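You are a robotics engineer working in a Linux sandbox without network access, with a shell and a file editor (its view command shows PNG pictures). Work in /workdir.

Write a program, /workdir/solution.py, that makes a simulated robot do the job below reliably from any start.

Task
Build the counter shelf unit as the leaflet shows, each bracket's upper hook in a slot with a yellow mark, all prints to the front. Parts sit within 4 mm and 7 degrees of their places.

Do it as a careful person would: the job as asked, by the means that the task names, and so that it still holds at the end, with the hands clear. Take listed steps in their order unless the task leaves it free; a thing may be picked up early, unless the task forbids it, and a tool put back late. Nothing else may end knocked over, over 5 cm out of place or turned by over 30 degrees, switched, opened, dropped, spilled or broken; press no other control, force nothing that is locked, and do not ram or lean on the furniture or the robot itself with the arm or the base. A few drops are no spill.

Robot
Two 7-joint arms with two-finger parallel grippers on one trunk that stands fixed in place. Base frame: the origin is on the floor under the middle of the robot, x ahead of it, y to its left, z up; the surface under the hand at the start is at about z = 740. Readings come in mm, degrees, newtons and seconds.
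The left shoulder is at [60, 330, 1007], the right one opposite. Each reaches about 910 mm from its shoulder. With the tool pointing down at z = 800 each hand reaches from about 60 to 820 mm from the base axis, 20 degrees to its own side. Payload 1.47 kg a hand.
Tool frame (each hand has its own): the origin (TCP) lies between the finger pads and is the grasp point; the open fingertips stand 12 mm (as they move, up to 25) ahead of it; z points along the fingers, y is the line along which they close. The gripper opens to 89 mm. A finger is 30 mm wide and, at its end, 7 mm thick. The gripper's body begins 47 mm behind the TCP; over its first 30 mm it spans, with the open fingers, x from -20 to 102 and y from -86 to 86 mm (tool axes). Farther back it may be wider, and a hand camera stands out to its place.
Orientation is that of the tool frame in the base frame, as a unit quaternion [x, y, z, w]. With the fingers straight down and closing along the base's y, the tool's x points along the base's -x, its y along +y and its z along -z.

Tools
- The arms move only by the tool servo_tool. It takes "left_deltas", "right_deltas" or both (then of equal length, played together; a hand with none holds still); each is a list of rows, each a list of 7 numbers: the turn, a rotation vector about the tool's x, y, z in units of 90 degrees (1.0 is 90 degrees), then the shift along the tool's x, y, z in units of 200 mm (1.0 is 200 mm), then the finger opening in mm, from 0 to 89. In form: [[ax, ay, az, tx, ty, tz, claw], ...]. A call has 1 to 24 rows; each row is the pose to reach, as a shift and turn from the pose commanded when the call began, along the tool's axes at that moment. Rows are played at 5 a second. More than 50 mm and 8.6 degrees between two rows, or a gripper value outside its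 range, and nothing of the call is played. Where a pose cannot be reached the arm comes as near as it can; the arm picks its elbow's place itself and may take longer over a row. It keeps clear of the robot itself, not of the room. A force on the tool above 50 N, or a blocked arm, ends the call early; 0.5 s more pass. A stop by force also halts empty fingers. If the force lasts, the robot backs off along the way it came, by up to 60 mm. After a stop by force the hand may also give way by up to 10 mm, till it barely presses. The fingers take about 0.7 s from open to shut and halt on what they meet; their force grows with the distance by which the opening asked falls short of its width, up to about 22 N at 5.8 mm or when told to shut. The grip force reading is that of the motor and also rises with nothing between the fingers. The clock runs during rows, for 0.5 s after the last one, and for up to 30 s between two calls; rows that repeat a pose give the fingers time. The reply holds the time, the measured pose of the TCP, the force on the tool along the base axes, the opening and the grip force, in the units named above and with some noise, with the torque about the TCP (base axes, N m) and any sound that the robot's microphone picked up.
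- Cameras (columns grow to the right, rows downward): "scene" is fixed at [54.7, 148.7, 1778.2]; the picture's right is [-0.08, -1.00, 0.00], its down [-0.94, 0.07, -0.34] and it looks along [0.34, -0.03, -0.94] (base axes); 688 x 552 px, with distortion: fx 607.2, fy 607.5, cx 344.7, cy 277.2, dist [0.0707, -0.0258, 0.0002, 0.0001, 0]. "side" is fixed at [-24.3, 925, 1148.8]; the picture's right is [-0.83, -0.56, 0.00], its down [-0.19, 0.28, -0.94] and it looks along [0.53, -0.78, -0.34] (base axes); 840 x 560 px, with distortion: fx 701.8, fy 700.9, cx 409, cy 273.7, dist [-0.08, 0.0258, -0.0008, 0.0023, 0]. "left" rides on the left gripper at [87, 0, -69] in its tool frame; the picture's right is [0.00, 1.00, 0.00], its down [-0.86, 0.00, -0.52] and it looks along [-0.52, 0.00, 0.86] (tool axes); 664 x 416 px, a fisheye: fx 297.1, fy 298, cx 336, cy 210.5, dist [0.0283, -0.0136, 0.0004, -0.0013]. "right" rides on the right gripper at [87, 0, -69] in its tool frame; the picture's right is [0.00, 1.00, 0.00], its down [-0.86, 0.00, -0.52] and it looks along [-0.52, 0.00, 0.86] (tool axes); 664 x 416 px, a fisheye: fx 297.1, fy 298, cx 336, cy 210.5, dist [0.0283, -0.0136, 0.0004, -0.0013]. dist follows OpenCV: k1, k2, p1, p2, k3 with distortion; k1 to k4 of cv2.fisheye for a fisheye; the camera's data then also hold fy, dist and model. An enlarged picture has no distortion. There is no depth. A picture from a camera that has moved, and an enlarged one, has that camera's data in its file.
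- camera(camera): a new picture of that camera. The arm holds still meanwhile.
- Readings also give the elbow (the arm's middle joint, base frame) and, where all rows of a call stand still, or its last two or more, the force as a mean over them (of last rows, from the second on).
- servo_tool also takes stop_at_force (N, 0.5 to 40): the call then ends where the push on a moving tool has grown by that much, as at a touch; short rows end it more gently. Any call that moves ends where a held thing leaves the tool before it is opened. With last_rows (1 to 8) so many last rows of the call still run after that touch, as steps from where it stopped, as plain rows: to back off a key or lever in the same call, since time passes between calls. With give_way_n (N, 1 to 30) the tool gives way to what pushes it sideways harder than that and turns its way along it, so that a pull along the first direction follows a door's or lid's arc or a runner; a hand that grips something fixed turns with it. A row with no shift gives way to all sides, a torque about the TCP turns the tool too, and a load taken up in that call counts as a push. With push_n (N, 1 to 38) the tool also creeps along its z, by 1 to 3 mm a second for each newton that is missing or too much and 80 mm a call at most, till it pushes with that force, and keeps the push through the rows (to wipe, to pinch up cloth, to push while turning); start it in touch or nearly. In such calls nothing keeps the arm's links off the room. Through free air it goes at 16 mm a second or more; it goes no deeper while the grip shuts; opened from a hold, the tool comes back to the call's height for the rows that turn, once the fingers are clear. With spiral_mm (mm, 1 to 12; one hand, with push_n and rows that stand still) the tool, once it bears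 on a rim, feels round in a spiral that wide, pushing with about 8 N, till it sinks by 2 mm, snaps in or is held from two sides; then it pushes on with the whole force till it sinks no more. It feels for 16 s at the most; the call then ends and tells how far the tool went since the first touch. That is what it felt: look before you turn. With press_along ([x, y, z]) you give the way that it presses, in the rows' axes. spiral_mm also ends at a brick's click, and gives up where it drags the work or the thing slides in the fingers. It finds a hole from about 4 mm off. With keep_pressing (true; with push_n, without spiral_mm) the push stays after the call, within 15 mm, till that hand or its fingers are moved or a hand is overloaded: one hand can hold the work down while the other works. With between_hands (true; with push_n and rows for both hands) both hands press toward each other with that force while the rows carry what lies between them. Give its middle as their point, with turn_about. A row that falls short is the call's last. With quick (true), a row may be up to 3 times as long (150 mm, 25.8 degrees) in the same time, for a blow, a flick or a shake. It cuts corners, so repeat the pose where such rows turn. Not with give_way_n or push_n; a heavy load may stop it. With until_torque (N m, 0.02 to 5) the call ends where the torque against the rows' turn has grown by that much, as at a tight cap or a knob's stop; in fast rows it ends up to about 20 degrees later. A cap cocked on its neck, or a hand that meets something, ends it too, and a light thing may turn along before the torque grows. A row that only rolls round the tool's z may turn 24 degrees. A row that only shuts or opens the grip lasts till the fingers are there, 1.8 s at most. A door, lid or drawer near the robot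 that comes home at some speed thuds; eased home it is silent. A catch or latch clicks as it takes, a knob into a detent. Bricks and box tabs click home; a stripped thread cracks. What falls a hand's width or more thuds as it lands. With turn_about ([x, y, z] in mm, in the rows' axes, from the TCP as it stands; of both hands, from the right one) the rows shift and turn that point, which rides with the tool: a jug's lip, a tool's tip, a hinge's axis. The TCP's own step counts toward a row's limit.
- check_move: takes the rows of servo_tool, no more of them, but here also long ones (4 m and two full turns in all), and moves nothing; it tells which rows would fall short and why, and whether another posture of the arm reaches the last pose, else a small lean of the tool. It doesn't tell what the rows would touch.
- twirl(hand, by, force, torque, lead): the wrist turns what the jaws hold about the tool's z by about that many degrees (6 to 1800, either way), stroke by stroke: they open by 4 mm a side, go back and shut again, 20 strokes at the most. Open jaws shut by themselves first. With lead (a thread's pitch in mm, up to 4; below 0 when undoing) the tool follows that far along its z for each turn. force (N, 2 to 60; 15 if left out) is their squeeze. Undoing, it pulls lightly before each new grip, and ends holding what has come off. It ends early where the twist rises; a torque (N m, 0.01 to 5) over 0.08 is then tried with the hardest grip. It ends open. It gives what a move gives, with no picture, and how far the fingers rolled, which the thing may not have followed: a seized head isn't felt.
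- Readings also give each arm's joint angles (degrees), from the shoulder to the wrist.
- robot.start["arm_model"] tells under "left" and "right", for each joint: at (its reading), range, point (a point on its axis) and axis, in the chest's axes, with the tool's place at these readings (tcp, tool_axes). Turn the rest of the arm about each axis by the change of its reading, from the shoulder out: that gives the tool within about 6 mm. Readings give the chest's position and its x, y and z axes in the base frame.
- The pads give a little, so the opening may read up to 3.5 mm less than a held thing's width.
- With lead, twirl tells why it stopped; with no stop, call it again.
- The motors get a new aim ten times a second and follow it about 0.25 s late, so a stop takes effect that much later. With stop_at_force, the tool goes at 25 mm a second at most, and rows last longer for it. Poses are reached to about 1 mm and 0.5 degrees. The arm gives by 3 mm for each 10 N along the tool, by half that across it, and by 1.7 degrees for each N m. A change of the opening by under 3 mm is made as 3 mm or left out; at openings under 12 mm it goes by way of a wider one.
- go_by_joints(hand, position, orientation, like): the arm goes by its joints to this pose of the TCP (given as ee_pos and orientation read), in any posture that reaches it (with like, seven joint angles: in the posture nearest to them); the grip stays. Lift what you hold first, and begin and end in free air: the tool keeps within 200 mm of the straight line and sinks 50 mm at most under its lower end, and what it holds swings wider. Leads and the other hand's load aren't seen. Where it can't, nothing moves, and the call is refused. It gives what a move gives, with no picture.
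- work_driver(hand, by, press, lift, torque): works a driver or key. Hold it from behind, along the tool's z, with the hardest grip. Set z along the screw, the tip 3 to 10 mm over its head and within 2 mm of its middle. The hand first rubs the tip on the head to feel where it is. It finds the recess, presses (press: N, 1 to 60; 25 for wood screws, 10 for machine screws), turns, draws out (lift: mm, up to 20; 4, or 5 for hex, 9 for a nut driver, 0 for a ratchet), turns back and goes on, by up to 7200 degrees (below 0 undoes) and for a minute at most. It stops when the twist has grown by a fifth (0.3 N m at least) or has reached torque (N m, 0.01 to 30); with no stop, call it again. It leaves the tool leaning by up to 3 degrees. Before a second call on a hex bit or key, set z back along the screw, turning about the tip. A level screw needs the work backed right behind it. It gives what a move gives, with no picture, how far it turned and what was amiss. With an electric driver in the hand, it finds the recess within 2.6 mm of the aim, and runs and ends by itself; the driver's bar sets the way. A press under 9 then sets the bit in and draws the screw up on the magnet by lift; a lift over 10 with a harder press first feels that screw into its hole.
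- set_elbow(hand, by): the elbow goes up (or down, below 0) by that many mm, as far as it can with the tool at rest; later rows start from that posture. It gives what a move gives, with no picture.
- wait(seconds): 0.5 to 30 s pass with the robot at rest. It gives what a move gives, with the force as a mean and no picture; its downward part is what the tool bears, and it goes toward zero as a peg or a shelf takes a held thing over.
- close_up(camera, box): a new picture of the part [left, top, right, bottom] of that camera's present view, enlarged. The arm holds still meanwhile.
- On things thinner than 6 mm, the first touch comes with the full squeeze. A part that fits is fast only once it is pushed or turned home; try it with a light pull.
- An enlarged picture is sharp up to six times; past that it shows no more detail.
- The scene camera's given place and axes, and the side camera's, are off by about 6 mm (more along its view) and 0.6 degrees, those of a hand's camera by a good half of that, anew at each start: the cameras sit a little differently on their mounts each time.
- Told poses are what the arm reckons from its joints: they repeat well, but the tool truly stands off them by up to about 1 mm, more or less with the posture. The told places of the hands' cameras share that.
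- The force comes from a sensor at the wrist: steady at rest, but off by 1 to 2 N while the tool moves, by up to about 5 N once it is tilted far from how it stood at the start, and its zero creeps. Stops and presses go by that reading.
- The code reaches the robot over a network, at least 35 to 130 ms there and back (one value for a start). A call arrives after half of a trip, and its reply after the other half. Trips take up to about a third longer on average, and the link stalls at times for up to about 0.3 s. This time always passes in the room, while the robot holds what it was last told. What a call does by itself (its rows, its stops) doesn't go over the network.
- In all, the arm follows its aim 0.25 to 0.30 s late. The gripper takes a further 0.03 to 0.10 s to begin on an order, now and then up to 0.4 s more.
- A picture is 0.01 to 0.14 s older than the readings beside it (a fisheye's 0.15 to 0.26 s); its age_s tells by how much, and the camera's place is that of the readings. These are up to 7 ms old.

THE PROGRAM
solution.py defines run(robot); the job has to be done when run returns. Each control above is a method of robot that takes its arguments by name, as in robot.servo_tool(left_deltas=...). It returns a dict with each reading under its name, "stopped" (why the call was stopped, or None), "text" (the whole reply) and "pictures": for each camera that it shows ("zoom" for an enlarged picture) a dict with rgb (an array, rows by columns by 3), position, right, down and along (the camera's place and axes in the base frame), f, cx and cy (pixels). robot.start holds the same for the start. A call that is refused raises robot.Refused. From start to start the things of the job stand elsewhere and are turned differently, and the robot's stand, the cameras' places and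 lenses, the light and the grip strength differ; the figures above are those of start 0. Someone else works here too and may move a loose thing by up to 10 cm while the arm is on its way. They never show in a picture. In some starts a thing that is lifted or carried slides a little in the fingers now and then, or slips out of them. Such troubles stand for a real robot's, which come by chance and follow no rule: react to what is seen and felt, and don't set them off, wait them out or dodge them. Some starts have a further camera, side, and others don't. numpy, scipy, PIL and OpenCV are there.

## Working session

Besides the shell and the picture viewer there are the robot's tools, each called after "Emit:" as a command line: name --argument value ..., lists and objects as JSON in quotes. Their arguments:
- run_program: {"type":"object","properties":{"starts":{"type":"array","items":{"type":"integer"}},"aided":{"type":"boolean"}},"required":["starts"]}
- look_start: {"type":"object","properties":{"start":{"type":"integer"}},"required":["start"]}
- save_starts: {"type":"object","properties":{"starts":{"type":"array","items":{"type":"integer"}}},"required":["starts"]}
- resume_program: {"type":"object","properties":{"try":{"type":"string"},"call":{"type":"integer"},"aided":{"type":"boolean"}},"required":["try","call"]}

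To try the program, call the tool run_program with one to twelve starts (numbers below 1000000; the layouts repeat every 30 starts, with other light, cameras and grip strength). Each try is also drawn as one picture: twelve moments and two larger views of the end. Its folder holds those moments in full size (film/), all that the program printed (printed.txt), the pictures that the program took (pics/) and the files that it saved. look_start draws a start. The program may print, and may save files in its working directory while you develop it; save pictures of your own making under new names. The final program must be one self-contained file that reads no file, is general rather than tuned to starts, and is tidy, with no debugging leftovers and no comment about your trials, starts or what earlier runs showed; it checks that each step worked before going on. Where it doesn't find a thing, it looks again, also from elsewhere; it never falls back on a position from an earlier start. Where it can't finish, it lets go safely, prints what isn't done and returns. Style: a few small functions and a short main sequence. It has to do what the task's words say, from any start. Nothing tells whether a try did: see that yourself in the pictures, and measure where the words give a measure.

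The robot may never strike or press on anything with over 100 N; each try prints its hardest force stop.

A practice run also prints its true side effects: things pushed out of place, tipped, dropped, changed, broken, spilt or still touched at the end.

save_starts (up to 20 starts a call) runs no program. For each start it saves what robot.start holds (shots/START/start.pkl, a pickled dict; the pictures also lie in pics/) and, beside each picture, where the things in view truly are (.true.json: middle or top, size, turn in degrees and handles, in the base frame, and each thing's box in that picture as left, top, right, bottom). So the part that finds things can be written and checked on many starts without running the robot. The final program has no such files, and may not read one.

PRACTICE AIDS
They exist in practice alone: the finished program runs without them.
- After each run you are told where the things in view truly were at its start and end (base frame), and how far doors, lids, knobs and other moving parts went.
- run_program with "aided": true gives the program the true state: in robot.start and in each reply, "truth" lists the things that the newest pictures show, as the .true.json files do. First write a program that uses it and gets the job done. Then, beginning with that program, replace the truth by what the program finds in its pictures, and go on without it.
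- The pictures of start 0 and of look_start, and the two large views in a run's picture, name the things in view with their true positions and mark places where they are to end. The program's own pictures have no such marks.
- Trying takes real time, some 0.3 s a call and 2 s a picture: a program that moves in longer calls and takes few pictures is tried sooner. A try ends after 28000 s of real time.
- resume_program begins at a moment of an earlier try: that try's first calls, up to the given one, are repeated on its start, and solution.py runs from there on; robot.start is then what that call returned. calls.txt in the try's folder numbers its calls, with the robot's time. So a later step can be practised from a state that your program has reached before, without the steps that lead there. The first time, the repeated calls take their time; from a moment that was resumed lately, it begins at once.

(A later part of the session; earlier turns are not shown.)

```bash
cd /workdir && cat src/i_work.py src/j_job.py; cat w/rec.py w/lg.sh b.sh
```

```text
# ---------------------------------------------------------------- taking and setting

FOUND = 0.45            # the share of its edges that a thing must show
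SEATED = {"base": (1.5, 1.5, 0.8, 0.1, 0.1, 0.4), "upright": (1.2, 1.2, 0.8, 0.5, 0.5, 1.2), "shelf": (2, 2, 2, 1.5, 0.6, 0.7),
          "panel": (1.5, 1.5, 3, 0.6, 0.6, 0.5), "header": (2, 2, 3, 1.5, 1, 0.6), "bracket": (1.5, 1.5, 3, 2, 2, 3),
          "fence": (2, 1.5, 3, 2, 1, 0.6), "divider": (2, 1.5, 3, 2, 2, 1.5)}


def refit(thing, views, others, spread):
    """Move a thing to where the views show it."""
    found = fit(thing, views, others, spread)
    note(thing, found, views)  #D
    if found.match < FOUND:
        raise Trouble(f"the {thing.kind} is not where it was")
    thing.pose = found.pose


def inspect(bench, part):
    """Look at a loose part from both sides and settle which way round it is."""
    hand, others, views = bench.nearest_hand(part), hiders(part, bench.things()), []
    for turn in (20, 200, -30, 150):
        if len(views) < 2:
            views += bench.close_ups(hand, part, [heading(part.pose[:3, 1]) + turn])
    middle = pose(*part.shape.bounds.mean(0))
    turns = (0, 90, 180, 270) if part.kind == "upright" else (0, 180)
    guesses = [Thing(part.kind, part.pose @ middle @ pose(rz=turn) @ inv(middle)) for turn in turns]
    spread = resting_spread(part, 4, 10 if part.kind == "upright" else 2)
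    fits = [fit(guess, views, others, spread) for guess in guesses]
    print("  inspect", part.kind, [(round(t.match, 2), round(float(facing_front(t, views, others)), 2)) for t in fits])  #D
    part.pose = max(fits, key=lambda t: t.match + facing_front(t, views, others)).pose
    refit(part, views, others, resting_spread(part, 1, 1))
    if part.kind == "upright":
        part.marks = np.max([yellowness(part, view, others) for view in views], 0)
    part.inspected = True


def take(bench, hand, part, grasp):
    """Grip a loose part and lift it out."""
    def tool(up):
        return pose(z=up) @ part.pose @ grasp.pose

    hand.claw, others = grasp.claw, hiders(part, bench.things())
    bench.go(hand, tool(70))
    refit(part, bench.peer(hand, part, part.corners()), others, resting_spread(part, 3, 1.5))
    hand.close_in(tool(grasp.depth + 15))
    refit(Thing(part.kind, part.pose), [hand.look(part.corners())], others, resting_spread(part, 0.7, 0.5))
    if hand.move(tool(4), 4, stop_at_force=6):
        hand.move(tool(0), 2, stop_at_force=5)
    if norm(hand.pose[:3, 3] - tool(0)[:3, 3]) > 4:
        let_go(bench, hand, grasp)
        raise Trouble(f"the fingers did not get round the {part.kind}")
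    if hand.stopped:
        hand.shift((0, 0, 1.5))
    hand.grip(0)
    off = vector(inv(hand.pose) @ tool(0)) * [1, 0, 1, 0, 1, 0]
    print("  gripped", hand.opening, hand.force, off)  #D
    gripped = abs(hand.opening - grasp.width) < min(3, grasp.width / 2)
    if not (gripped and hand.shift((0, 0, 20), 4, stop_at_force=15) and hand.shift((0, 0, 30), 10)):
        let_go(bench, hand, grasp)
        raise Trouble(f"the {part.kind} did not come along")
    hand.load = Thing(part.kind, pose(*off) @ inv(grasp.pose))
    bench.loose.remove(part)


def let_go(bench, hand, grasp):
    """Open the fingers and rise until the hand is clear."""
    hand.grip(grasp.claw)
    hand.load = None
    rises = grasp.depth + np.arange(25, 140, 10)
    poses = [pose(z=up) @ hand.pose for up in rises]
    merit = crowding(hand, poses, hand_points(hand.claw), bench.relief()).clip(1) + 5 * (strain(hand, poses) > 1)
    hand.move(poses[merit.argmin()], 5, stop_at_force=12)


def check_load(hand):
    """See how the part lies in the fingers, where it may have slid."""
    part = hand.held()[0]
    view = hand.look(part.corners())
    view.blocks = view.blocks[:1]
    found = fit(part, [view], [], (1.0, 0.2, 4, 0.3, 1, 0.3))
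    note(part, found, [view], "held")  #D
    if hand.opening < 1:
        hand.load = None
        raise Trouble(f"the {part.kind} slipped from the fingers")


def line_up(hand, seat, turn):
    """Close in on the mouth of a seat in short steps, each of which takes out some of the sideways error."""
    lead, out = hand.load.pose[:3, 3], unit(seat.way[0] - seat.way[1])
    hand.close_in(seat.tool(hand.load.pose, seat.way[1] + 14 * out, turn), lead)
    for gap in (10, 7, 4.5, 2, 0):
        off = seat.way[1] + gap * out - seat.reached(hand)
        hand.shift(seat.pose()[:3, :3] @ (0.45 * off + 0.55 * (off @ out) * out), 1.5, stop_at_force=4)
        print("   at", seat.reached(hand))  #D
        if hand.stopped:
            break


def feel_in(hand, seat):
    """Follow the seat's way in by touch; whether the part got home.  If not, it is drawn out again."""
    trail, stops = [hand.pose], [*seat.way[1:], np.array([0, 0, -4.0])]
    for last, stop in zip(stops, stops[1:]):
        way, length = unit(stop - last), (stop - seat.reached(hand)) @ unit(stop - last)
        if hand.shift(seat.pose()[:3, :3] @ way * min(length, 12), 1.2, stop_at_force=4) and length > 12:
            hand.shift(seat.pose()[:3, :3] @ way * (length - 12), 4 if length > 40 else 1.5, stop_at_force=7)
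        print("  felt", stop, "at", seat.reached(hand), hand.force)  #D
        if (stop - seat.reached(hand)) @ way > (8 if stop[2] < 0 else 2.5):
            for earlier in trail[::-1]:
                hand.move(earlier, 4, stop_at_force=15)
            return False
        trail.append(hand.pose)
    return True


def put(bench, hand, seat, grasp, turn):
    """Set what the hand holds into its seat."""
    bench.go(hand, seat.tool(hand.load.pose, seat.way[0], turn))
    for _ in range(3):
        for carrier in seat.carriers:
            refit(carrier, bench.peer(hand, carrier, seat.focus(carrier)), hiders(carrier, bench.things()), SEATED[carrier.kind])
        hand.close_in(seat.tool(hand.load.pose, seat.way[0], turn), tolerance=1.5)
        check_load(hand)
        line_up(hand, seat, turn)
        if feel_in(hand, seat):
            break
        hand.move(seat.tool(hand.load.pose, seat.way[0], turn), 10)
    else:
        raise Trouble(f"the {seat.name} does not go in")
    seat.part = Thing(seat.kind, seat.pose())
    bench.built.append(seat.part)
    let_go(bench, hand, grasp)


def verify(bench, hand, seat, part):
    refit(part, bench.peer(hand, part, part.corners()), hiders(part, bench.things()), SEATED[part.kind])
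    print("  seated", vector(inv(seat.pose()) @ part.pose))  #D


def choose(bench, seat):
    """The part, hand, grasp and turn for a seat, with the part looked over."""
    while True:
        cost, *plan = direct_plan(bench, [t for t in bench.loose if t.kind == seat.kind], seat)
        if cost == np.inf:
            raise Trouble(f"no way to bring the {seat.name}")
        if plan[0].inspected or seat.kind in ("panel", "divider"):
            print(" plan", plan[1].name, round(cost, 1), vector(plan[2].pose), plan[3])  #D
            return plan
        inspect(bench, plan[0])


def fill(bench, seat):
    for attempt in range(3):
        try:
            part, hand, grasp, turn = choose(bench, seat)
            take(bench, hand, part, grasp)
            break
        except Trouble as trouble:
            print(trouble)
            for hand in bench.hands:
                hand.shunned.append(hand.pose)
    else:
        raise Trouble(f"the {seat.name} could not be taken")
    put(bench, hand, seat, grasp, turn)
    seat.part.marks = part.marks
    verify(bench, hand, seat, seat.part)

# ---------------------------------------------------------------- the job

def marked_slots(posts):
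    marked = SLOTS[np.maximum(*[post.marks for post in posts]) > 0.8]
    if len(marked) != 2:
        raise Trouble("the two yellow marks are not to be seen")
    return marked


def leaflet(bench):
    """The seats in the leaflet's order; each is worked out once those before it are filled."""
    def drop(depth):
        return [(0, 0, depth + 28), (0, 0, depth + 3)]

    base = bench.built[0]
    yield Seat("bottom fence", [base], pose(0, -104.9, 23), drop(12))
    sockets = [Seat(f"{name} upright", [base], pose(side * POST, 0, FLOOR), drop(35)) for side, name in zip(SIDES, ("left", "right"))]
    yield from sockets
    posts = [seat.part for seat in sockets]
    for name, depth in (("lower", 197), ("upper", 100)):
        yield Seat(f"{name} panel", posts, pose(z=-depth), drop(depth), POST_TOP)
    for name, slot in zip(("lower", "upper"), marked_slots(posts)):
        for side, post in zip(("left", "right"), posts):
            yield Seat(f"{name} {side} bracket", [post], pose(0, -10, 5.8, rz=90), [(-38, 0, 7.4), (-12, 0, 7.4), (0, 0, 7.4)], slot)
        shelf = Seat(f"{name} shelf", posts, pose(0, -57.7, -6.2), [(0, -20, 38), (0, 0, 15)], slot)
        yield shelf
        yield Seat(f"{name} fence", [shelf.part], pose(0, -40.9, 18.4), drop(12))
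        for side, x in (("left", -35), ("right", 35)):
            yield Seat(f"{name} {side} divider", [shelf.part], pose(x, 2.5, 18.4, rz=90), drop(12))
    yield Seat("header", posts, pose(z=-12), drop(12), POST_TOP)


def run(robot):
    bench = Bench(robot)
    begin(bench)  #D
    take_stock(bench)
    for seat in leaflet(bench):
        mark(bench, seat)  #D
        fill(bench, seat)
    for hand in bench.hands:
        bench.park(hand)

# ---- dev recorder
import pickle as _pk, time as _tm, builtins as _bi, traceback as _tb
def print(*a,**k):
    with open('log.txt','a') as f: _bi.print(*a,**k,file=f)
np.set_printoptions(precision=2,suppress=True,linewidth=200)
_LOG=[]; _TRUTH=[None]; _TAG=['']; _FITS=[]; _B=[None]
_look0=Hand.look
def _look(self,at=None):
    v=_look0(self,at); v.index=len(_LOG)
    _LOG.append(dict(pic={k:x for k,x in v.picture.items() if k!='rgb'},hand=self.name,tool=v.tool,opening=self.opening,mount=self.mount.copy(),joints=self.joints,tag=_TAG[0],truth=_TRUTH[0],load=(self.load.kind,self.load.pose) if self.load else None,call=SPY.n))
    _pk.dump(_LOG,open('views.pkl','wb')); return v
Hand.look=_look
def note(thing,found,views,tag=''):
    print('  fit',tag,thing.kind,'%.2f'%found.match,vector(inv(thing.pose)@found.pose),'v',[v.index for v in views])
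    _FITS.append(dict(kind=thing.kind,before=thing.pose,after=found.pose,match=found.match,views=[v.index for v in views],tag=tag,seat=_TAG[0],things=[(t.kind,t.pose) for t in _B[0].things() if t is not thing]))
    _pk.dump(_FITS,open('fits.pkl','wb'))
def begin(bench): _B[0]=bench; _TAG[0]='survey'
def mark(bench,seat):
    _TAG[0]=seat.name
    if seat.name=='bottom fence': print([(t.kind[:3],round(t.match,2)) for t in bench.things()],[h.mount for h in bench.hands])
    print('==',seat.name,'call',SPY.n,'t',SPY.time,'cpu %.0f'%_tm.process_time())
    st=lambda L:[(t.kind,t.pose,t.inspected,t.marks) for t in L]
    _pk.dump(dict(call=SPY.n,loose=st(bench.loose),built=st(bench.built),fixed=st(bench.fixed),area=bench.area,hands=[(h.mount,h.claw) for h in bench.hands]),open('state_%s.pkl'%seat.name.replace(' ','_'),'wb'))
class _Spy:
    def __init__(s,r): s.r=r; s.start=r.start; s.Refused=r.Refused; s.n=0; s.time=0
    def __getattr__(s,k):
        f=getattr(s.r,k)
        def g(**kw):
            r=f(**kw); s.n+=1; s.time=r.get('time',s.time); s.last=r
            if r.get('truth'): _TRUTH[0]=r['truth']
            if r.get('stopped'): print('   [%d] stop: %s'%(s.n,r['stopped'][:80]))
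            return r
        return g
_run0=run
def run(robot):
    global SPY
    SPY=_Spy(robot); t=_tm.time(); c=_tm.process_time()
    _pk.dump(robot.start.get('truth'),open('truth.pkl','wb'))
    try: _run0(SPY)
    except Exception as e: print(_tb.format_exc()[-900:]); _bi.print('EXC',_TAG[0],repr(e)[:150])
    finally: print('calls',SPY.n,'sim',SPY.time,'real %.0f cpu %.0f'%(_tm.time()-t,_tm.process_time()-c))
#!/bin/bash
f=$(printf "/workdir/runs/%03d_start$2/log.txt" $1)
if [ -n "$4" ]; then sed -n "/== $3/,/== $4/p" $f; else sed -n "/== $3/,\$p" $f; fi | grep -v '^    [^ ]\|^     *[~^]\|Traceback' | sed 's/  */ /g; s/\[ /[/g; s/ \]/]/g; s/stopped in row//; s/the force on the tool changed by as much as was.*/F/; s/File "solution.py", line//' | cut -c1-200
#!/bin/bash
# b.sh x1  -> experiment build; b.sh dev -> full + recorder; b.sh -> final (lines ending in #D dropped)
cd /workdir
if [ -z "$1" ]; then cat src/*.py | grep -v '#D$' > solution.py
elif [ "$1" = dev ]; then cat src/*.py w/rec.py > solution.py
else cat src/*.py w/$1.py w/rec.py > solution.py; fi
python3 -c "import ast;ast.parse(open('/workdir/solution.py').read())"; wc -l solution.py
```

Emit:
run_program --starts '[2,5,12,19]'

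```text
start 2: the program ran to its end; ended at 542 s after 361 calls; force stops 0; side effects: su panel0 is still touched; picture: runs/022_start2/film.png
truly, at the start (base frame, mm): shelf base middle [488.0, 205.0, 761.0], turned -92.0 degrees; slotted upright middle [622.0, 0.0, 856.0], turned 4.0 degrees; back panel middle [408.0, -47.0, 794.0], turned -88.0 degrees; slotted upright middle [602.0, 139.0, 856.0], turned -124.0 degrees; back panel middle [463.0, -45.0, 794.0], turned -88.0 degrees; shelf bracket middle [312.0, 299.0, 765.0], turned -94.0 degrees; shelf divider middle [327.0, 330.0, 764.0], turned -4.0 degrees; shelf bracket middle [307.0, 238.0, 765.0], turned -94.0 degrees; shelf divider middle [323.0, 268.0, 764.0], turned -4.0 degrees; metal shelf middle [296.0, 486.0, 757.0], turned -96.0 degrees; price fence middle [313.0, -50.0, 761.0], turned -88.0 degrees; shelf bracket middle [303.0, 176.0, 765.0], turned -94.0 degrees; shelf divider middle [318.0, 206.0, 764.0], turned -4.0 degrees; shelf bracket middle [299.0, 114.0, 765.0], turned -94.0 degrees; shelf divider middle [314.0, 144.0, 764.0], turned -4.0 degrees; metal shelf middle [427.0, 489.0, 757.0], turned -92.0 degrees
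truly, at the end (base frame, mm): shelf base middle [488.0, 205.0, 761.0], turned -92.0 degrees; slotted upright middle [533.0, 99.0, 864.0], turned -92.0 degrees; back panel middle [536.0, 205.0, 1051.0], turned -92.0 degrees; slotted upright middle [539.0, 309.0, 864.0], turned -92.0 degrees; back panel middle [463.0, -45.0, 794.0], turned -88.0 degrees; shelf bracket middle [312.0, 299.0, 765.0], turned -94.0 degrees; shelf divider middle [327.0, 330.0, 764.0], turned -4.0 degrees; shelf bracket middle [307.0, 238.0, 765.0], turned -94.0 degrees; shelf divider middle [323.0, 268.0, 764.0], turned -4.0 degrees; metal shelf middle [296.0, 486.0, 757.0], turned -96.0 degrees; price fence middle [431.0, 207.0, 778.0], turned -92.0 degrees; shelf bracket middle [303.0, 176.0, 765.0], turned -94.0 degrees; shelf divider middle [318.0, 206.0, 764.0], turned -4.0 degrees; shelf bracket middle [299.0, 114.0, 765.0], turned -94.0 degrees; shelf divider middle [314.0, 144.0, 764.0], turned -4.0 degrees; metal shelf middle [427.0, 489.0, 757.0], turned -92.0 degrees
EXC lower panel Trouble('the lower panel does not go in')

start 5: the program ran to its end; ended at 808 s after 537 calls; force stops 0; side effects: su bracket2 is still touched; picture: runs/022_start5/film.png
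truly, at the start (base frame, mm): shelf base middle [495.0, 172.0, 761.0], turned -88.0 degrees; slotted upright middle [620.0, 187.0, 856.0], turned 33.0 degrees; back panel middle [414.0, -91.0, 794.0], turned -94.0 degrees; slotted upright middle [605.0, 45.0, 856.0], turned -109.0 degrees; back panel middle [469.0, -95.0, 794.0], turned -94.0 degrees; shelf bracket middle [321.0, 252.0, 765.0], turned -85.0 degrees; shelf divider middle [331.0, 285.0, 764.0], turned 5.0 degrees; shelf bracket middle [327.0, 190.0, 765.0], turned -85.0 degrees; shelf divider middle [337.0, 223.0, 764.0], turned 5.0 degrees; metal shelf middle [308.0, 441.0, 757.0], turned -80.0 degrees; price fence middle [319.0, -83.0, 761.0], turned -94.0 degrees; shelf bracket middle [332.0, 129.0, 765.0], turned -85.0 degrees; shelf divider middle [343.0, 161.0, 764.0], turned 5.0 degrees; shelf bracket middle [338.0, 67.0, 765.0], turned -85.0 degrees; shelf divider middle [348.0, 99.0, 764.0], turned 5.0 degrees; metal shelf middle [466.0, 444.0, 757.0], turned -89.0 degrees
truly, at the end (base frame, mm): shelf base middle [495.0, 172.0, 761.0], turned -88.0 degrees; slotted upright middle [540.0, 278.0, 864.0], turned -89.0 degrees; back panel middle [543.0, 173.0, 831.0], turned 91.0 degrees; slotted upright middle [546.0, 68.0, 864.0], turned -88.0 degrees; back panel middle [543.0, 173.0, 928.0], turned 91.0 degrees; shelf bracket middle [321.0, 252.0, 765.0], turned -85.0 degrees; shelf divider middle [331.0, 285.0, 764.0], turned 5.0 degrees; shelf bracket middle [327.0, 190.0, 765.0], turned -85.0 degrees; shelf divider middle [337.0, 223.0, 764.0], turned 5.0 degrees; metal shelf middle [308.0, 441.0, 757.0], turned -80.0 degrees; price fence middle [319.0, -83.0, 761.0], turned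 -94.0 degrees; shelf bracket middle [453.0, 276.0, 844.0], turned -89.0 degrees; shelf divider middle [343.0, 161.0, 764.0], turned 5.0 degrees; shelf bracket middle [338.0, 67.0, 765.0], turned -85.0 degrees; shelf divider middle [348.0, 99.0, 764.0], turned 5.0 degrees; metal shelf middle [466.0, 444.0, 757.0], turned -89.0 degrees
EXC lower left bracket Trouble('the lower left bracket does not go in')

start 12: the program ran to its end; ended at 860 s after 574 calls; force stops 0; side effects: su bracket1 is still touched; picture: runs/022_start12/film.png
truly, at the start (base frame, mm): shelf base middle [497.0, 120.0, 761.0], turned -90.0 degrees; slotted upright middle [621.0, 96.0, 856.0], turned -64.0 degrees; back panel middle [409.0, -151.0, 794.0], turned -87.0 degrees; slotted upright middle [647.0, -87.0, 856.0], turned -7.0 degrees; back panel middle [464.0, -148.0, 794.0], turned -87.0 degrees; shelf bracket middle [331.0, 184.0, 765.0], turned -89.0 degrees; shelf divider middle [344.0, 216.0, 764.0], turned 1.0 degrees; shelf bracket middle [333.0, 122.0, 765.0], turned -89.0 degrees; shelf divider middle [345.0, 154.0, 764.0], turned 1.0 degrees; metal shelf middle [312.0, 371.0, 757.0], turned -93.0 degrees; price fence middle [314.0, -156.0, 761.0], turned -87.0 degrees; shelf bracket middle [334.0, 60.0, 765.0], turned -89.0 degrees; shelf divider middle [346.0, 92.0, 764.0], turned 1.0 degrees; shelf bracket middle [335.0, -2.0, 765.0], turned -89.0 degrees; shelf divider middle [348.0, 30.0, 764.0], turned 1.0 degrees; metal shelf middle [459.0, 400.0, 757.0], turned -98.0 degrees
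truly, at the end (base frame, mm): shelf base middle [497.0, 120.0, 761.0], turned -90.0 degrees; slotted upright middle [544.0, 225.0, 864.0], turned -90.0 degrees; back panel middle [545.0, 119.0, 831.0], turned 90.0 degrees; slotted upright middle [546.0, 15.0, 864.0], turned -90.0 degrees; back panel middle [544.0, 120.0, 928.0], turned 91.0 degrees; shelf bracket middle [494.0, 225.0, 836.0], turned -90.0 degrees; shelf divider middle [344.0, 215.0, 764.0], turned 1.0 degrees; shelf bracket middle [460.0, 14.0, 844.0], turned -89.0 degrees; shelf divider middle [345.0, 153.0, 764.0], turned 1.0 degrees; metal shelf middle [312.0, 371.0, 757.0], turned -93.0 degrees; price fence middle [440.0, 119.0, 778.0], turned -90.0 degrees; shelf bracket middle [334.0, 60.0, 765.0], turned -89.0 degrees; shelf divider middle [346.0, 91.0, 764.0], turned 1.0 degrees; shelf bracket middle [335.0, -2.0, 765.0], turned -89.0 degrees; shelf divider middle [348.0, 29.0, 764.0], turned 1.0 degrees; metal shelf middle [459.0, 400.0, 757.0], turned -98.0 degrees
EXC lower right bracket Trouble('the lower right bracket does not go in')

start 19: the program ran to its end; ended at 1879 s after 1223 calls; force stops 0; side effects: none; picture: runs/022_start19/film.png
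truly, at the start (base frame, mm): shelf base middle [525.0, 108.0, 761.0], turned -82.0 degrees; slotted upright middle [622.0, -103.0, 856.0], turned 127.0 degrees; back panel middle [407.0, -153.0, 794.0], turned -88.0 degrees; slotted upright middle [642.0, 31.0, 856.0], turned -5.0 degrees; back panel middle [462.0, -151.0, 794.0], turned -88.0 degrees; shelf bracket middle [303.0, 221.0, 765.0], turned -91.0 degrees; shelf divider middle [316.0, 253.0, 764.0], turned -1.0 degrees; shelf bracket middle [301.0, 159.0, 765.0], turned -91.0 degrees; shelf divider middle [315.0, 191.0, 764.0], turned -1.0 degrees; metal shelf middle [304.0, 405.0, 757.0], turned -86.0 degrees; price fence middle [312.0, -156.0, 761.0], turned -88.0 degrees; shelf bracket middle [300.0, 97.0, 765.0], turned -91.0 degrees; shelf divider middle [313.0, 129.0, 764.0], turned -1.0 degrees; shelf bracket middle [298.0, 35.0, 765.0], turned -91.0 degrees; shelf divider middle [312.0, 67.0, 764.0], turned -1.0 degrees; metal shelf middle [464.0, 377.0, 757.0], turned -93.0 degrees
truly, at the end (base frame, mm): shelf base middle [525.0, 108.0, 761.0], turned -82.0 degrees; slotted upright middle [586.0, 10.0, 864.0], turned -82.0 degrees; back panel middle [572.0, 113.0, 831.0], turned 98.0 degrees; slotted upright middle [558.0, 218.0, 864.0], turned -82.0 degrees; back panel middle [570.0, 114.0, 928.0], turned 98.0 degrees; shelf bracket middle [536.0, 3.0, 924.0], turned -82.0 degrees; shelf divider middle [512.0, 142.0, 971.0], turned 8.0 degrees; shelf bracket middle [509.0, 212.0, 836.0], turned -82.0 degrees; shelf divider middle [523.0, 72.0, 883.0], turned -173.0 degrees; metal shelf middle [514.0, 106.0, 950.0], turned -82.0 degrees; price fence middle [473.0, 100.0, 965.0],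 turned -82.0 degrees; shelf bracket middle [537.0, 3.0, 836.0], turned -82.0 degrees; shelf divider middle [522.0, 72.0, 971.0], turned -172.0 degrees; shelf bracket middle [508.0, 212.0, 924.0], turned -82.0 degrees; shelf divider middle [515.0, 141.0, 883.0], turned -172.0 degrees; metal shelf middle [516.0, 106.0, 862.0], turned -82.0 degrees
```

View /workdir/runs/022_start19/film.png

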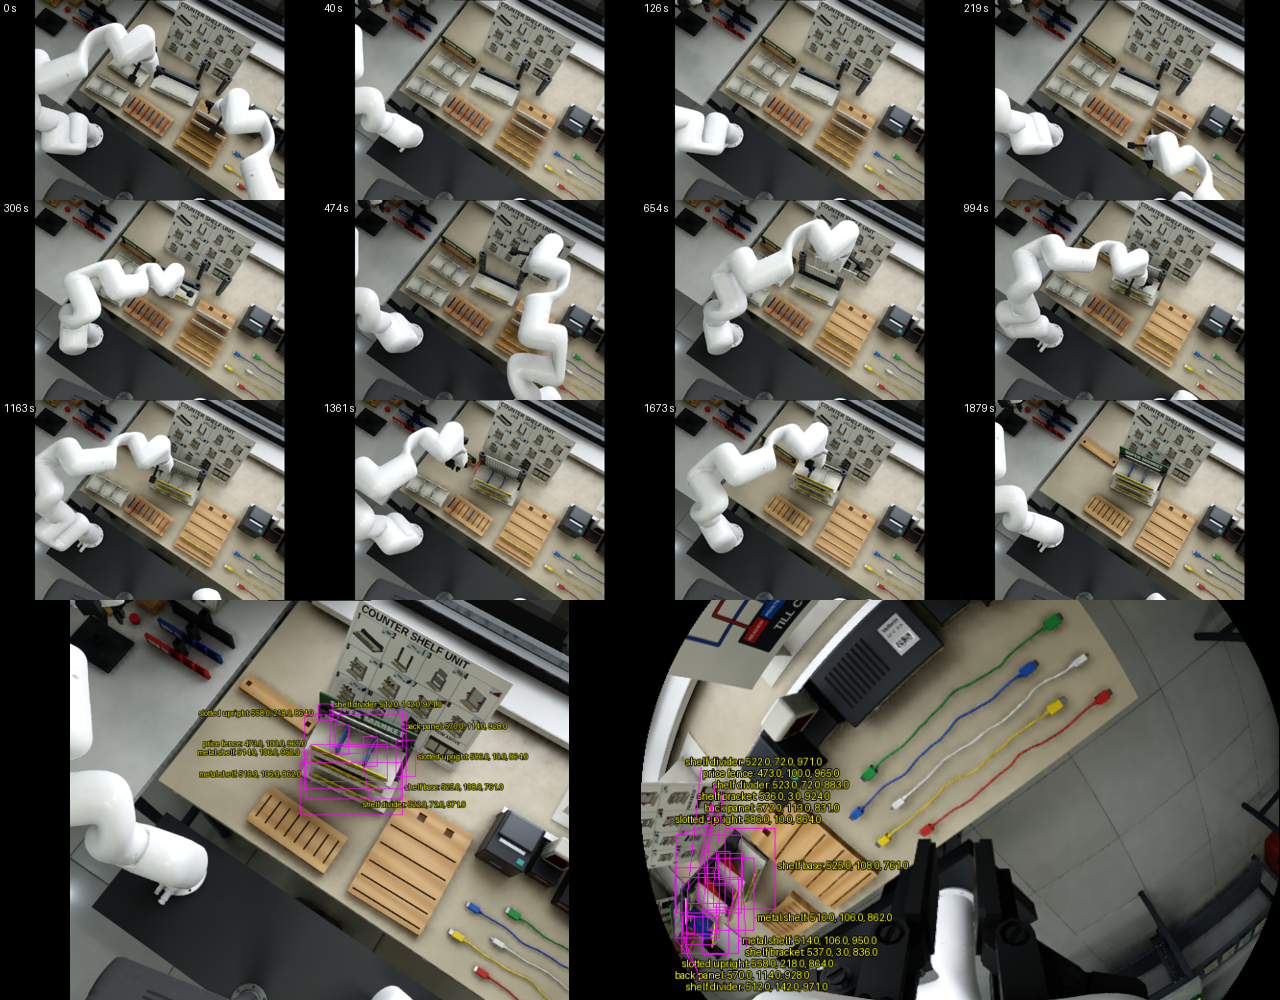

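```bash
cd /workdir && w/lg.sh 22 19 "lower left bracket" | head -230
```

```text
== lower left bracket call 410 t 692.0 cpu 159
 inspect bracket [(0.76, 0.0), (0.34, 0.0)]
 fit bracket 0.76 [-0.05 0.02 -0.05 0.09 0.06 0.03] v [73, 74]
 plan right 1.2 [-54.6 -0. 10.5 0. 165. 0.] 0
 fit bracket 0.75 [0.55 -0.01 0.71 -0.05 0.15 -0.1] v [75, 76]
 fit bracket 0.77 [-0.11 -0.15 -0.12 0.33 -0.1 0.06] v [77]
 gripped 2.9 [0. -0.1 0.5] [-0.02 -0. 0.08 0. 0.04 0.]
 fit upright 0.65 [-0.54 0.88 0.18 0.16 0.34 -0.24] v [78, 79]
 fit held bracket 0.74 [-0.14 -0.07 -0.11 -0.01 -0.13 0.15] v [80]
 at [-22.75 0.07 7.74]
 at [-19.06 0.5 7.34]
 at [-15.6 -0.05 7.04]
 at [-14.05 -0.56 6.94]
 at [-12. 0.49 7.74]
 felt [0. 0. 7.4] at [-0.27 -0.04 7.44] [-0.1 -0.3 0.1]
 [471] stop:  10 (right hand): F
 felt [0. 0. -4.] at [-0.05 0.27 1.68] [0.4 -0.2 1.1]
 fit bracket 0.77 [-1.07 0.09 1.99 0.26 -1.41 -0.02] v [81, 82]
 seated [-1.07 0.09 1.99 0.26 -1.41 -0.02]
== lower right bracket call 480 t 801.1 cpu 162
 inspect bracket [(0.71, 0.0), (0.38, 0.0)]
 fit bracket 0.71 [-0.01 0.01 -0.04 -0.22 0.05 0.] v [83, 84]
 plan right 1.5 [-64.43 -0. 9.7 0. 170. 0.] 0
 fit bracket 0.76 [0.04 0.25 0.32 0.28 -0.09 -0.03] v [85, 86]
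 fit bracket 0.77 [0.09 0.01 0.06 -0.53 0.14 -0.01] v [87]
 gripped 2.9 [-0.3 -0.1 0.7] [-0.11 0. -0.31 -0. -0.01 0.]
 fit upright 0.63 [0.65 0.97 0.14 0.16 0.04 0.19] v [88, 89]
 fit held bracket 0.77 [-0.07 -0.06 0.89 -0.01 -0.07 0.06] v [90]
 at [-22.29 -0.2 7.86]
 at [-18.94 0.66 7.06]
 at [-16.31 0.01 7.86]
 at [-14.1 -0.08 7.86]
 at [-11.88 -0.07 7.56]
 felt [0. 0. 7.4] at [-0.45 0.13 7.26] [-0.2 -0.3 0.1]
 [538] stop:  9 (right hand): F
 felt [0. 0. -4.] at [0.2 0.35 1.08] [-0.4 -0.7 1.4]
 fit bracket 0.81 [-1.01 -0.18 1.54 0.15 -1.34 -0.05] v [91, 92]
 seated [-1.01 -0.18 1.54 0.15 -1.34 -0.05]
== lower shelf call 547 t 903.5 cpu 166
 inspect shelf [(0.6, 0.0), (0.43, 0.0)]
 fit shelf 0.61 [0. -0.06 0.03 -0.11 0. -0.] v [93, 94]
 plan left 3.7 [0. -8. 31. 127.28 -127.28 -0.] 0
 fit shelf 0.69 [-0.08 -0.44 -0.13 -0.1 0.18 0.21] v [95, 96]
 fit shelf 0.75 [0.33 0.09 0.14 0.08 0.04 -0.02] v [97]
 gripped 80.0 [-0.6 -0.1 0.7] [-0.23 -0. -0.38 -0. 0.09 -0.]
 fit upright 0.57 [0.17 0.18 0. 0.14 -0.11 0.09] v [98, 99]
 fit upright 0.71 [0.07 0.01 0.09 0.19 0.22 -0.03] v [100, 101]
 fit held shelf 0.69 [-0.04 -0.02 0.05 0.14 0.21 0.17] v [102]
 at [-0.07 -7.86 22.8]
 at [0.26 -3.97 19.9]
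 at [0.62 -2.81 19.2]
 at [-0.73 -0.81 16.1]
 at [0.46 -0.16 14.8]
 [607] stop:  5 (left hand): F
 felt [0. 0. -4.] at [0.51 0.62 1.25] [-0.6 0. 1.1]
 fit shelf 0.58 [0.48 -0.02 0.28 1.36 0.18 -0.1] v [103, 104]
 seated [0.48 -0.02 0.28 1.36 0.18 -0.1]
== lower fence call 616 t 1016.2 cpu 171
 inspect fence [(0.77, -0.3), (0.77, 0.3)]
 fit fence 0.77 [-0.01 -0.08 0. -0.16 0.01 0.] v [105, 106]
 plan left 0.0 [-0. -0. 42.49 0. 180. 0.] 0
 fit fence 0.76 [-0.2 -1.26 -1.03 0.09 -0.1 0.23] v [107, 108]
 fit fence 0.85 [-0.09 -0.13 -0.03 0.38 0. -0.14] v [109]
 gripped 2.9 [-0.2 0.3 0.2] [-0.41 -0. -0.31 0. 0.08 0.]
 fit shelf 0.64 [-0.41 0.62 -1.34 0.39 -0.27 0.01] v [110, 111]
 fit held fence 0.76 [0.04 -0.13 -0.33 0.15 -0.06 0.14] v [112]
 at [-0.55 -0.07 25.06]
 at [-0.49 -0.38 21.76]
 at [-0.34 0. 19.66]
 at [-0.21 0.19 16.26]
 at [0.57 0.79 15.16]
 felt [0. 0. -4.] at [1.04 -0.37 -1.64] [-0.3 -0.2 3.4]
 fit fence 0.78 [0.45 -1.28 -1.98 1.19 -0.02 0.22] v [113, 114]
 seated [0.45 -1.28 -1.98 1.19 -0.02 0.22]
== lower left divider call 684 t 1124.0 cpu 176
 plan left 0.6 [2.22 0. 49.7 179.83 0. -7.85] 180
 fit divider 0.78 [-2.13 -1.2 -0.07 0.14 0.01 -0.22] v [115, 116]
 fit divider 0.84 [0.05 0.11 -0.07 -0.31 -0.01 -0.07] v [117]
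 gripped 2.9 [-0.1 0.3 0.2] [-0.14 -0. 0.26 -0. -0.08 0.]
 fit shelf 0.71 [0.2 0.38 0.73 -0.24 0.45 -0.] v [118, 119]
 fit held divider 0.67 [-0.07 0.09 -0.87 -0.1 -0.07 0.13] v [120]
 at [-0.62 -0.63 25.65]
 at [-0.46 -0.95 21.05]
 at [0.44 -0.26 19.95]
 at [0.3 0.26 16.85]
 at [-0.03 0.81 14.85]
 [728] stop:  5 (left hand): F
 felt [0. 0. -4.] at [0.36 -0.84 0.96] [-0.4 0.8 0.8]
 fit divider 0.72 [0.85 -0.79 0.14 -0.04 -1.18 0.18] v [121, 122]
 seated [0.85 -0.79 0.14 -0.04 -1.18 0.18]
== lower right divider call 737 t 1193.2 cpu 180
 plan right 0.2 [0. 0. 48.49 180. 0. 0.] 180
 fit divider 0.77 [1.42 -0.94 0.67 0.06 0.02 -1.03] v [123, 124]
 fit divider 0.81 [0.09 0.03 -0.1 0.02 0.01 -0.04] v [125]
 gripped 2.9 [0. -0.4 0.5] [0.06 -0. -0.31 0. -0.26 0.]
 fit shelf 0.64 [0.13 0.73 0.65 0.12 -0.11 -0.05] v [126, 127]
 fit held divider 0.70 [-0.11 -0.01 -0.12 -0.02 0. -0.02] v [128]
 at [0.07 -0.28 24.45]
 at [0.18 -0.2 22.35]
 at [0.28 -0.21 19.35]
 at [-0.03 0.44 17.25]
 at [0.14 0.2 14.35]
 felt [0. 0. -4.] at [0.38 0.6 -0.15] [-1.4 -1.3 5.1]
 fit divider 0.73 [0.57 0.18 -0.77 0.04 -1.2 -0.2] v [129, 130]
 seated [0.57 0.18 -0.77 0.04 -1.2 -0.2]
== upper left bracket call 797 t 1278.0 cpu 183
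 inspect bracket [(0.73, 0.0), (0.36, 0.0)]
 fit bracket 0.74 [0. 0. -0.04 -0.08 0.04 -0.] v [131, 132]
 plan left 0.6 [-45.78 0. 8.7 179.83 0. -7.85] 0
 fit bracket 0.77 [-0.18 1.08 0.01 0.15 0.17 0.15] v [133, 134]
 fit bracket 0.83 [-0.07 -0.01 0.09 0.18 0.11 -0.01] v [135]
 gripped 2.9 [-0.2 0.3 0.3] [-0.71 0. 0.12 0. -0.01 0.]
 fit upright 0.59 [0.22 -0.59 0.27 0.29 -0.13 -0.16] v [136, 137]
 fit held bracket 0.73 [-0.01 0.41 -0.7 0.24 0.29 -0.11] v [138]
 at [-22.09 -0.5 8.07]
 at [-19.07 0.22 7.47]
 at [-16.54 0.29 7.37]
 at [-14.15 0.07 7.26]
 at [-11.83 0.09 6.97]
 felt [0. 0. 7.4] at [-0.04 0.17 7.38] [-0.6 0.4 -0.6]
 [847] stop:  10 (left hand): F
 felt [0. 0. -4.] at [0.59 -0.22 -0.07] [-0.8 0.5 0.6]
 fit bracket 0.73 [-0.59 0.05 -0.25 0.07 -1.14 0.08] v [139, 140]
 seated [-0.59 0.05 -0.25 0.07 -1.14 0.08]
== upper right bracket call 856 t 1364.4 cpu 187
 inspect bracket [(0.76, 0.0), (0.38, 0.0)]
 fit bracket 0.76 [-0.01 -0. 0.02 0.15 -0. 0.] v [141, 142]
 plan right 0.2 [-48. 0. 7.49 180. 0. 0.] 0
 fit bracket 0.75 [0.62 0.13 -0.16 -0.11 -0.1 -0.05] v [143, 144]
 fit bracket 0.77 [0.04 -0.13 0.04 0.07 0.12 -0.02] v [145]
 gripped 2.9 [-0.2 -0.1 0.2] [0.67 -0. 0.08 -0. -0.05 -0.]
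 fit upright 0.61 [-0.12 0.59 0.24 0.33 -0.22 0.94] v [146, 147]
 fit held bracket 0.74 [0.17 0.04 0.19 -0. 0.22 -0.07] v [148]
 at [-22.01 0.07 7.47]
 at [-19.11 0.55 6.97]
 at [-16.33 -0.47 7.67]
 at [-13.75 -0.13 7.57]
 at [-12.23 0.55 7.27]
 felt [0. 0. 7.4] at [-0.39 -0.01 7.37] [-0.1 -0.6 -0.2]
 [909] stop:  10 (right hand): F
 felt [0. 0. -4.] at [0.1 0.42 0.86] [-0.6 -0.5 1.3]
 fit bracket 0.75 [-0.8 0.5 1.04 -0.04 -1.04 -1.22] v [149, 150]
 seated [-0.8 0.5 1.04 -0.04 -1.04 -1.22]
== upper shelf call 918 t 1458.4 cpu 191
 inspect shelf [(0.63, 0.0), (0.45, 0.0)]
 fit shelf 0.63 [0.15 0.01 0.03 0.02 -0.01 0.] v [151, 152]
 plan left 0.6 [-0. 2.6 33.37 122.05 122.05 -10.68] 0
 fit shelf 0.58 [0.3 -0.19 -0.14 -0.15 -0.18 0.1] v [153, 154]
 fit shelf 0.59 [-0.07 0.19 0.02 0.05 0. -0.11] v [155]
 gripped 80.0 [-1.3 0.2 3.3] [0.35 0. 0.93 -0. -0.36 -0.]
 fit upright 0.66 [0.22 -0.42 -0.22 -0.01 -0.06 0.3] v [156, 157]
 fit upright 0.69 [-0.3 -0.92 0.08 -0.02 -0.15 -0.96] v [158, 159]
 fit held shelf 0.58 [-0.47 -0.04 0.24 0.17 -0.01 0.06] v [160]
 at [-0.5 -6.7 22.56]
 at [-0.48 -5.09 20.36]
 at [-0.07 -2.73 18.06]
 at [0.21 -1.45 16.46]
 at [-0.04 -0.31 15.06]
 felt [0. 0. -4.] at [0.45 1.01 -0.76] [-1.4 0.7 4.6]
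 fit shelf 0.72 [-0.09 0.28 -1.33 1.33 -0.05 0.41] v [161, 162]
 seated [-0.09 0.28 -1.33 1.33 -0.05 0.41]
== upper fence call 987 t 1550.9 cpu 195
 plan left 0.0 [0. 0. 42.49 180. 0. 0.] 0
 fit fence 0.79 [0.73 -0.8 -0.16 0.02 0.07 0.11] v [163, 164]
 fit fence 0.86 [0.06 0.06 -0.03 -0.15 -0. -0.02] v [165]
 gripped 2.9 [-0.3 0.5 0.8] [0.19 -0. -0.24 -0. -0.01 -0.]
 fit shelf 0.65 [0.61 0.64 0.11 -0.09 0.28 -0.03] v [166, 167]
 fit held fence 0.70 [-0.06 0.21 -0.93 -0.25 0.08 0.14] v [168]
 at [-0.16 -0.24 24.97]
 at [-0.03 0.06 22.07]
 at [0.16 -0.06 19.77]
 at [0.07 0.05 16.67]
 at [0.35 -0.09 14.67]
 felt [0. 0. -4.] at [0.36 -0.36 -1.83] [-1.3 0.6 3.7]
 fit fence 0.61 [0.55 -0.91 -1.66 0.51 0.15 0.04] v [169, 170]
 seated [0.55 -0.91 -1.66 0.51 0.15 0.04]
== upper left divider call 1036 t 1614.0 cpu 197
 plan left 0.4 [2.22 0. 49.7 179.83 0. -7.85] 0
 fit divider 0.78 [-3.54 -1.88 -0.39 -0.01 -0.02 -0.84] v [171, 172]
 fit divider 0.83 [0.13 0.02 -0.1 -0.08 0.03 0.01] v [173]
 gripped 2.9 [-0.1 1.2 0.2] [-0.3 -0. -0.35 0. 0.04 0.]
 fit shelf 0.76 [0.16 -0.39 0.4 0.01 -0.49 0.08] v [174, 175]
 fit held divider 0.75 [-0.07 0.03 0. -0.01 -0.22 -0.] v [176]
 at [0.15 -0.34 25.3]
 at [-0.22 0.62 22.]
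 at [0.29 -0.06 19.1]
 at [-0.66 -0.34 17.4]
 at [-0.21 0.01 14.9]
 felt [0. 0. -4.] at [0.92 -0.54 -0.32] [-2.1 1. 5.9]
 fit divider 0.73 [0.36 -0.11 -0.54 -2.82 -1.21 -0.04] v [177, 178]
 seated [0.36 -0.11 -0.54 -2.82 -1.21 -0.04]
== upper right divider call 1092 t 1686.0 cpu 201
 plan right 0.3 [2.22 -0. 49.7 -0. -175. -0.] 180
 fit divider 0.74 [-1.27 -1.66 -0.44 0.23 -0.06 -0.68] v [179, 180]
 fit divider 0.70 [0.02 -0.08 -0. -0.11 0.01 -0.03] v [181]
 gripped 2.9 [-0.6 -0.8 0.7] [0.55 -0. -0.18 0. 0.15 -0.]
 fit shelf 0.73 [0.38 0.69 -0.63 -0.36 0.08 -0.07] v [182, 183]
 fit held divider 0.74 [-0.1 -0.11 0.62 0.09 0.01 0.11] v [184]
 at [0.15 -0.44 25.47]
 at [0.16 0.37 21.47]
 at [0.28 0.45 19.37]
 at [0.25 0.26 17.27]
 at [0.63 -0.61 14.87]
 felt [0. 0. -4.] at [0.81 0.71 0.79] [-1.8 -1.9 7.1]
 fit divider 0.72 [1.05 0.76 0.06 -0.66 -1.07 -0.02] v [185, 186]
 seated [1.05 0.76 0.06 -0.66 -1.07 -0.02]
== header call 1151 t 1771.9 cpu 204
 inspect header [(0.68, -0.3), (0.67, 0.3)]
 fit header 0.68 [0.01 -0.01 0.01 -0.01 -0. -0.] v [187, 188]
 plan left 0.0 [0. 0. 65.47 180. 0. 0.] 0
 fit header 0.69 [-1.09 1.04 1.05 0.26 0.18 0.09] v [189, 190]
 fit header 0.73 [0.39 -0.46 -1.17 -0.12 0.43 -0.07] v [191]
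 gripped 4.0 [-0.4 0.5 0.3] [-0.31 0. -0.12 0. 0.18 -0.]
 fit upright 0.72 [-0.17 0.29 -0. 0.06 -0. -0.03] v [192, 193]
 fit upright 0.72 [-0.84 0.1 -0.29 0.03 0.17 0.52] v [194, 195]
 fit held header 0.67 [0.52 0.01 -2.46 -0.08 0.2 0.02] v [196]
 at [0.25 -0.35 25.41]
 at [0.36 -0.26 21.41]
 at [0.35 -0.36 20.11]
 at [-0.22 0.62 17.21]
 at [0.28 -0.15 14.51]
 [1213] stop:  5 (left hand): F
 felt [0. 0. -4.] at [0. 0.64 1.21] [-0.7 0.5 -0.1]
 fit header 0.72 [0.23 0.77 0.9 0.15 0.03 -0.04] v [197, 198]
 seated [0.23 0.77 0.9 0.15 0.03 -0.04]
calls 1223 sim 1879.1 real 1879 cpu 212
```

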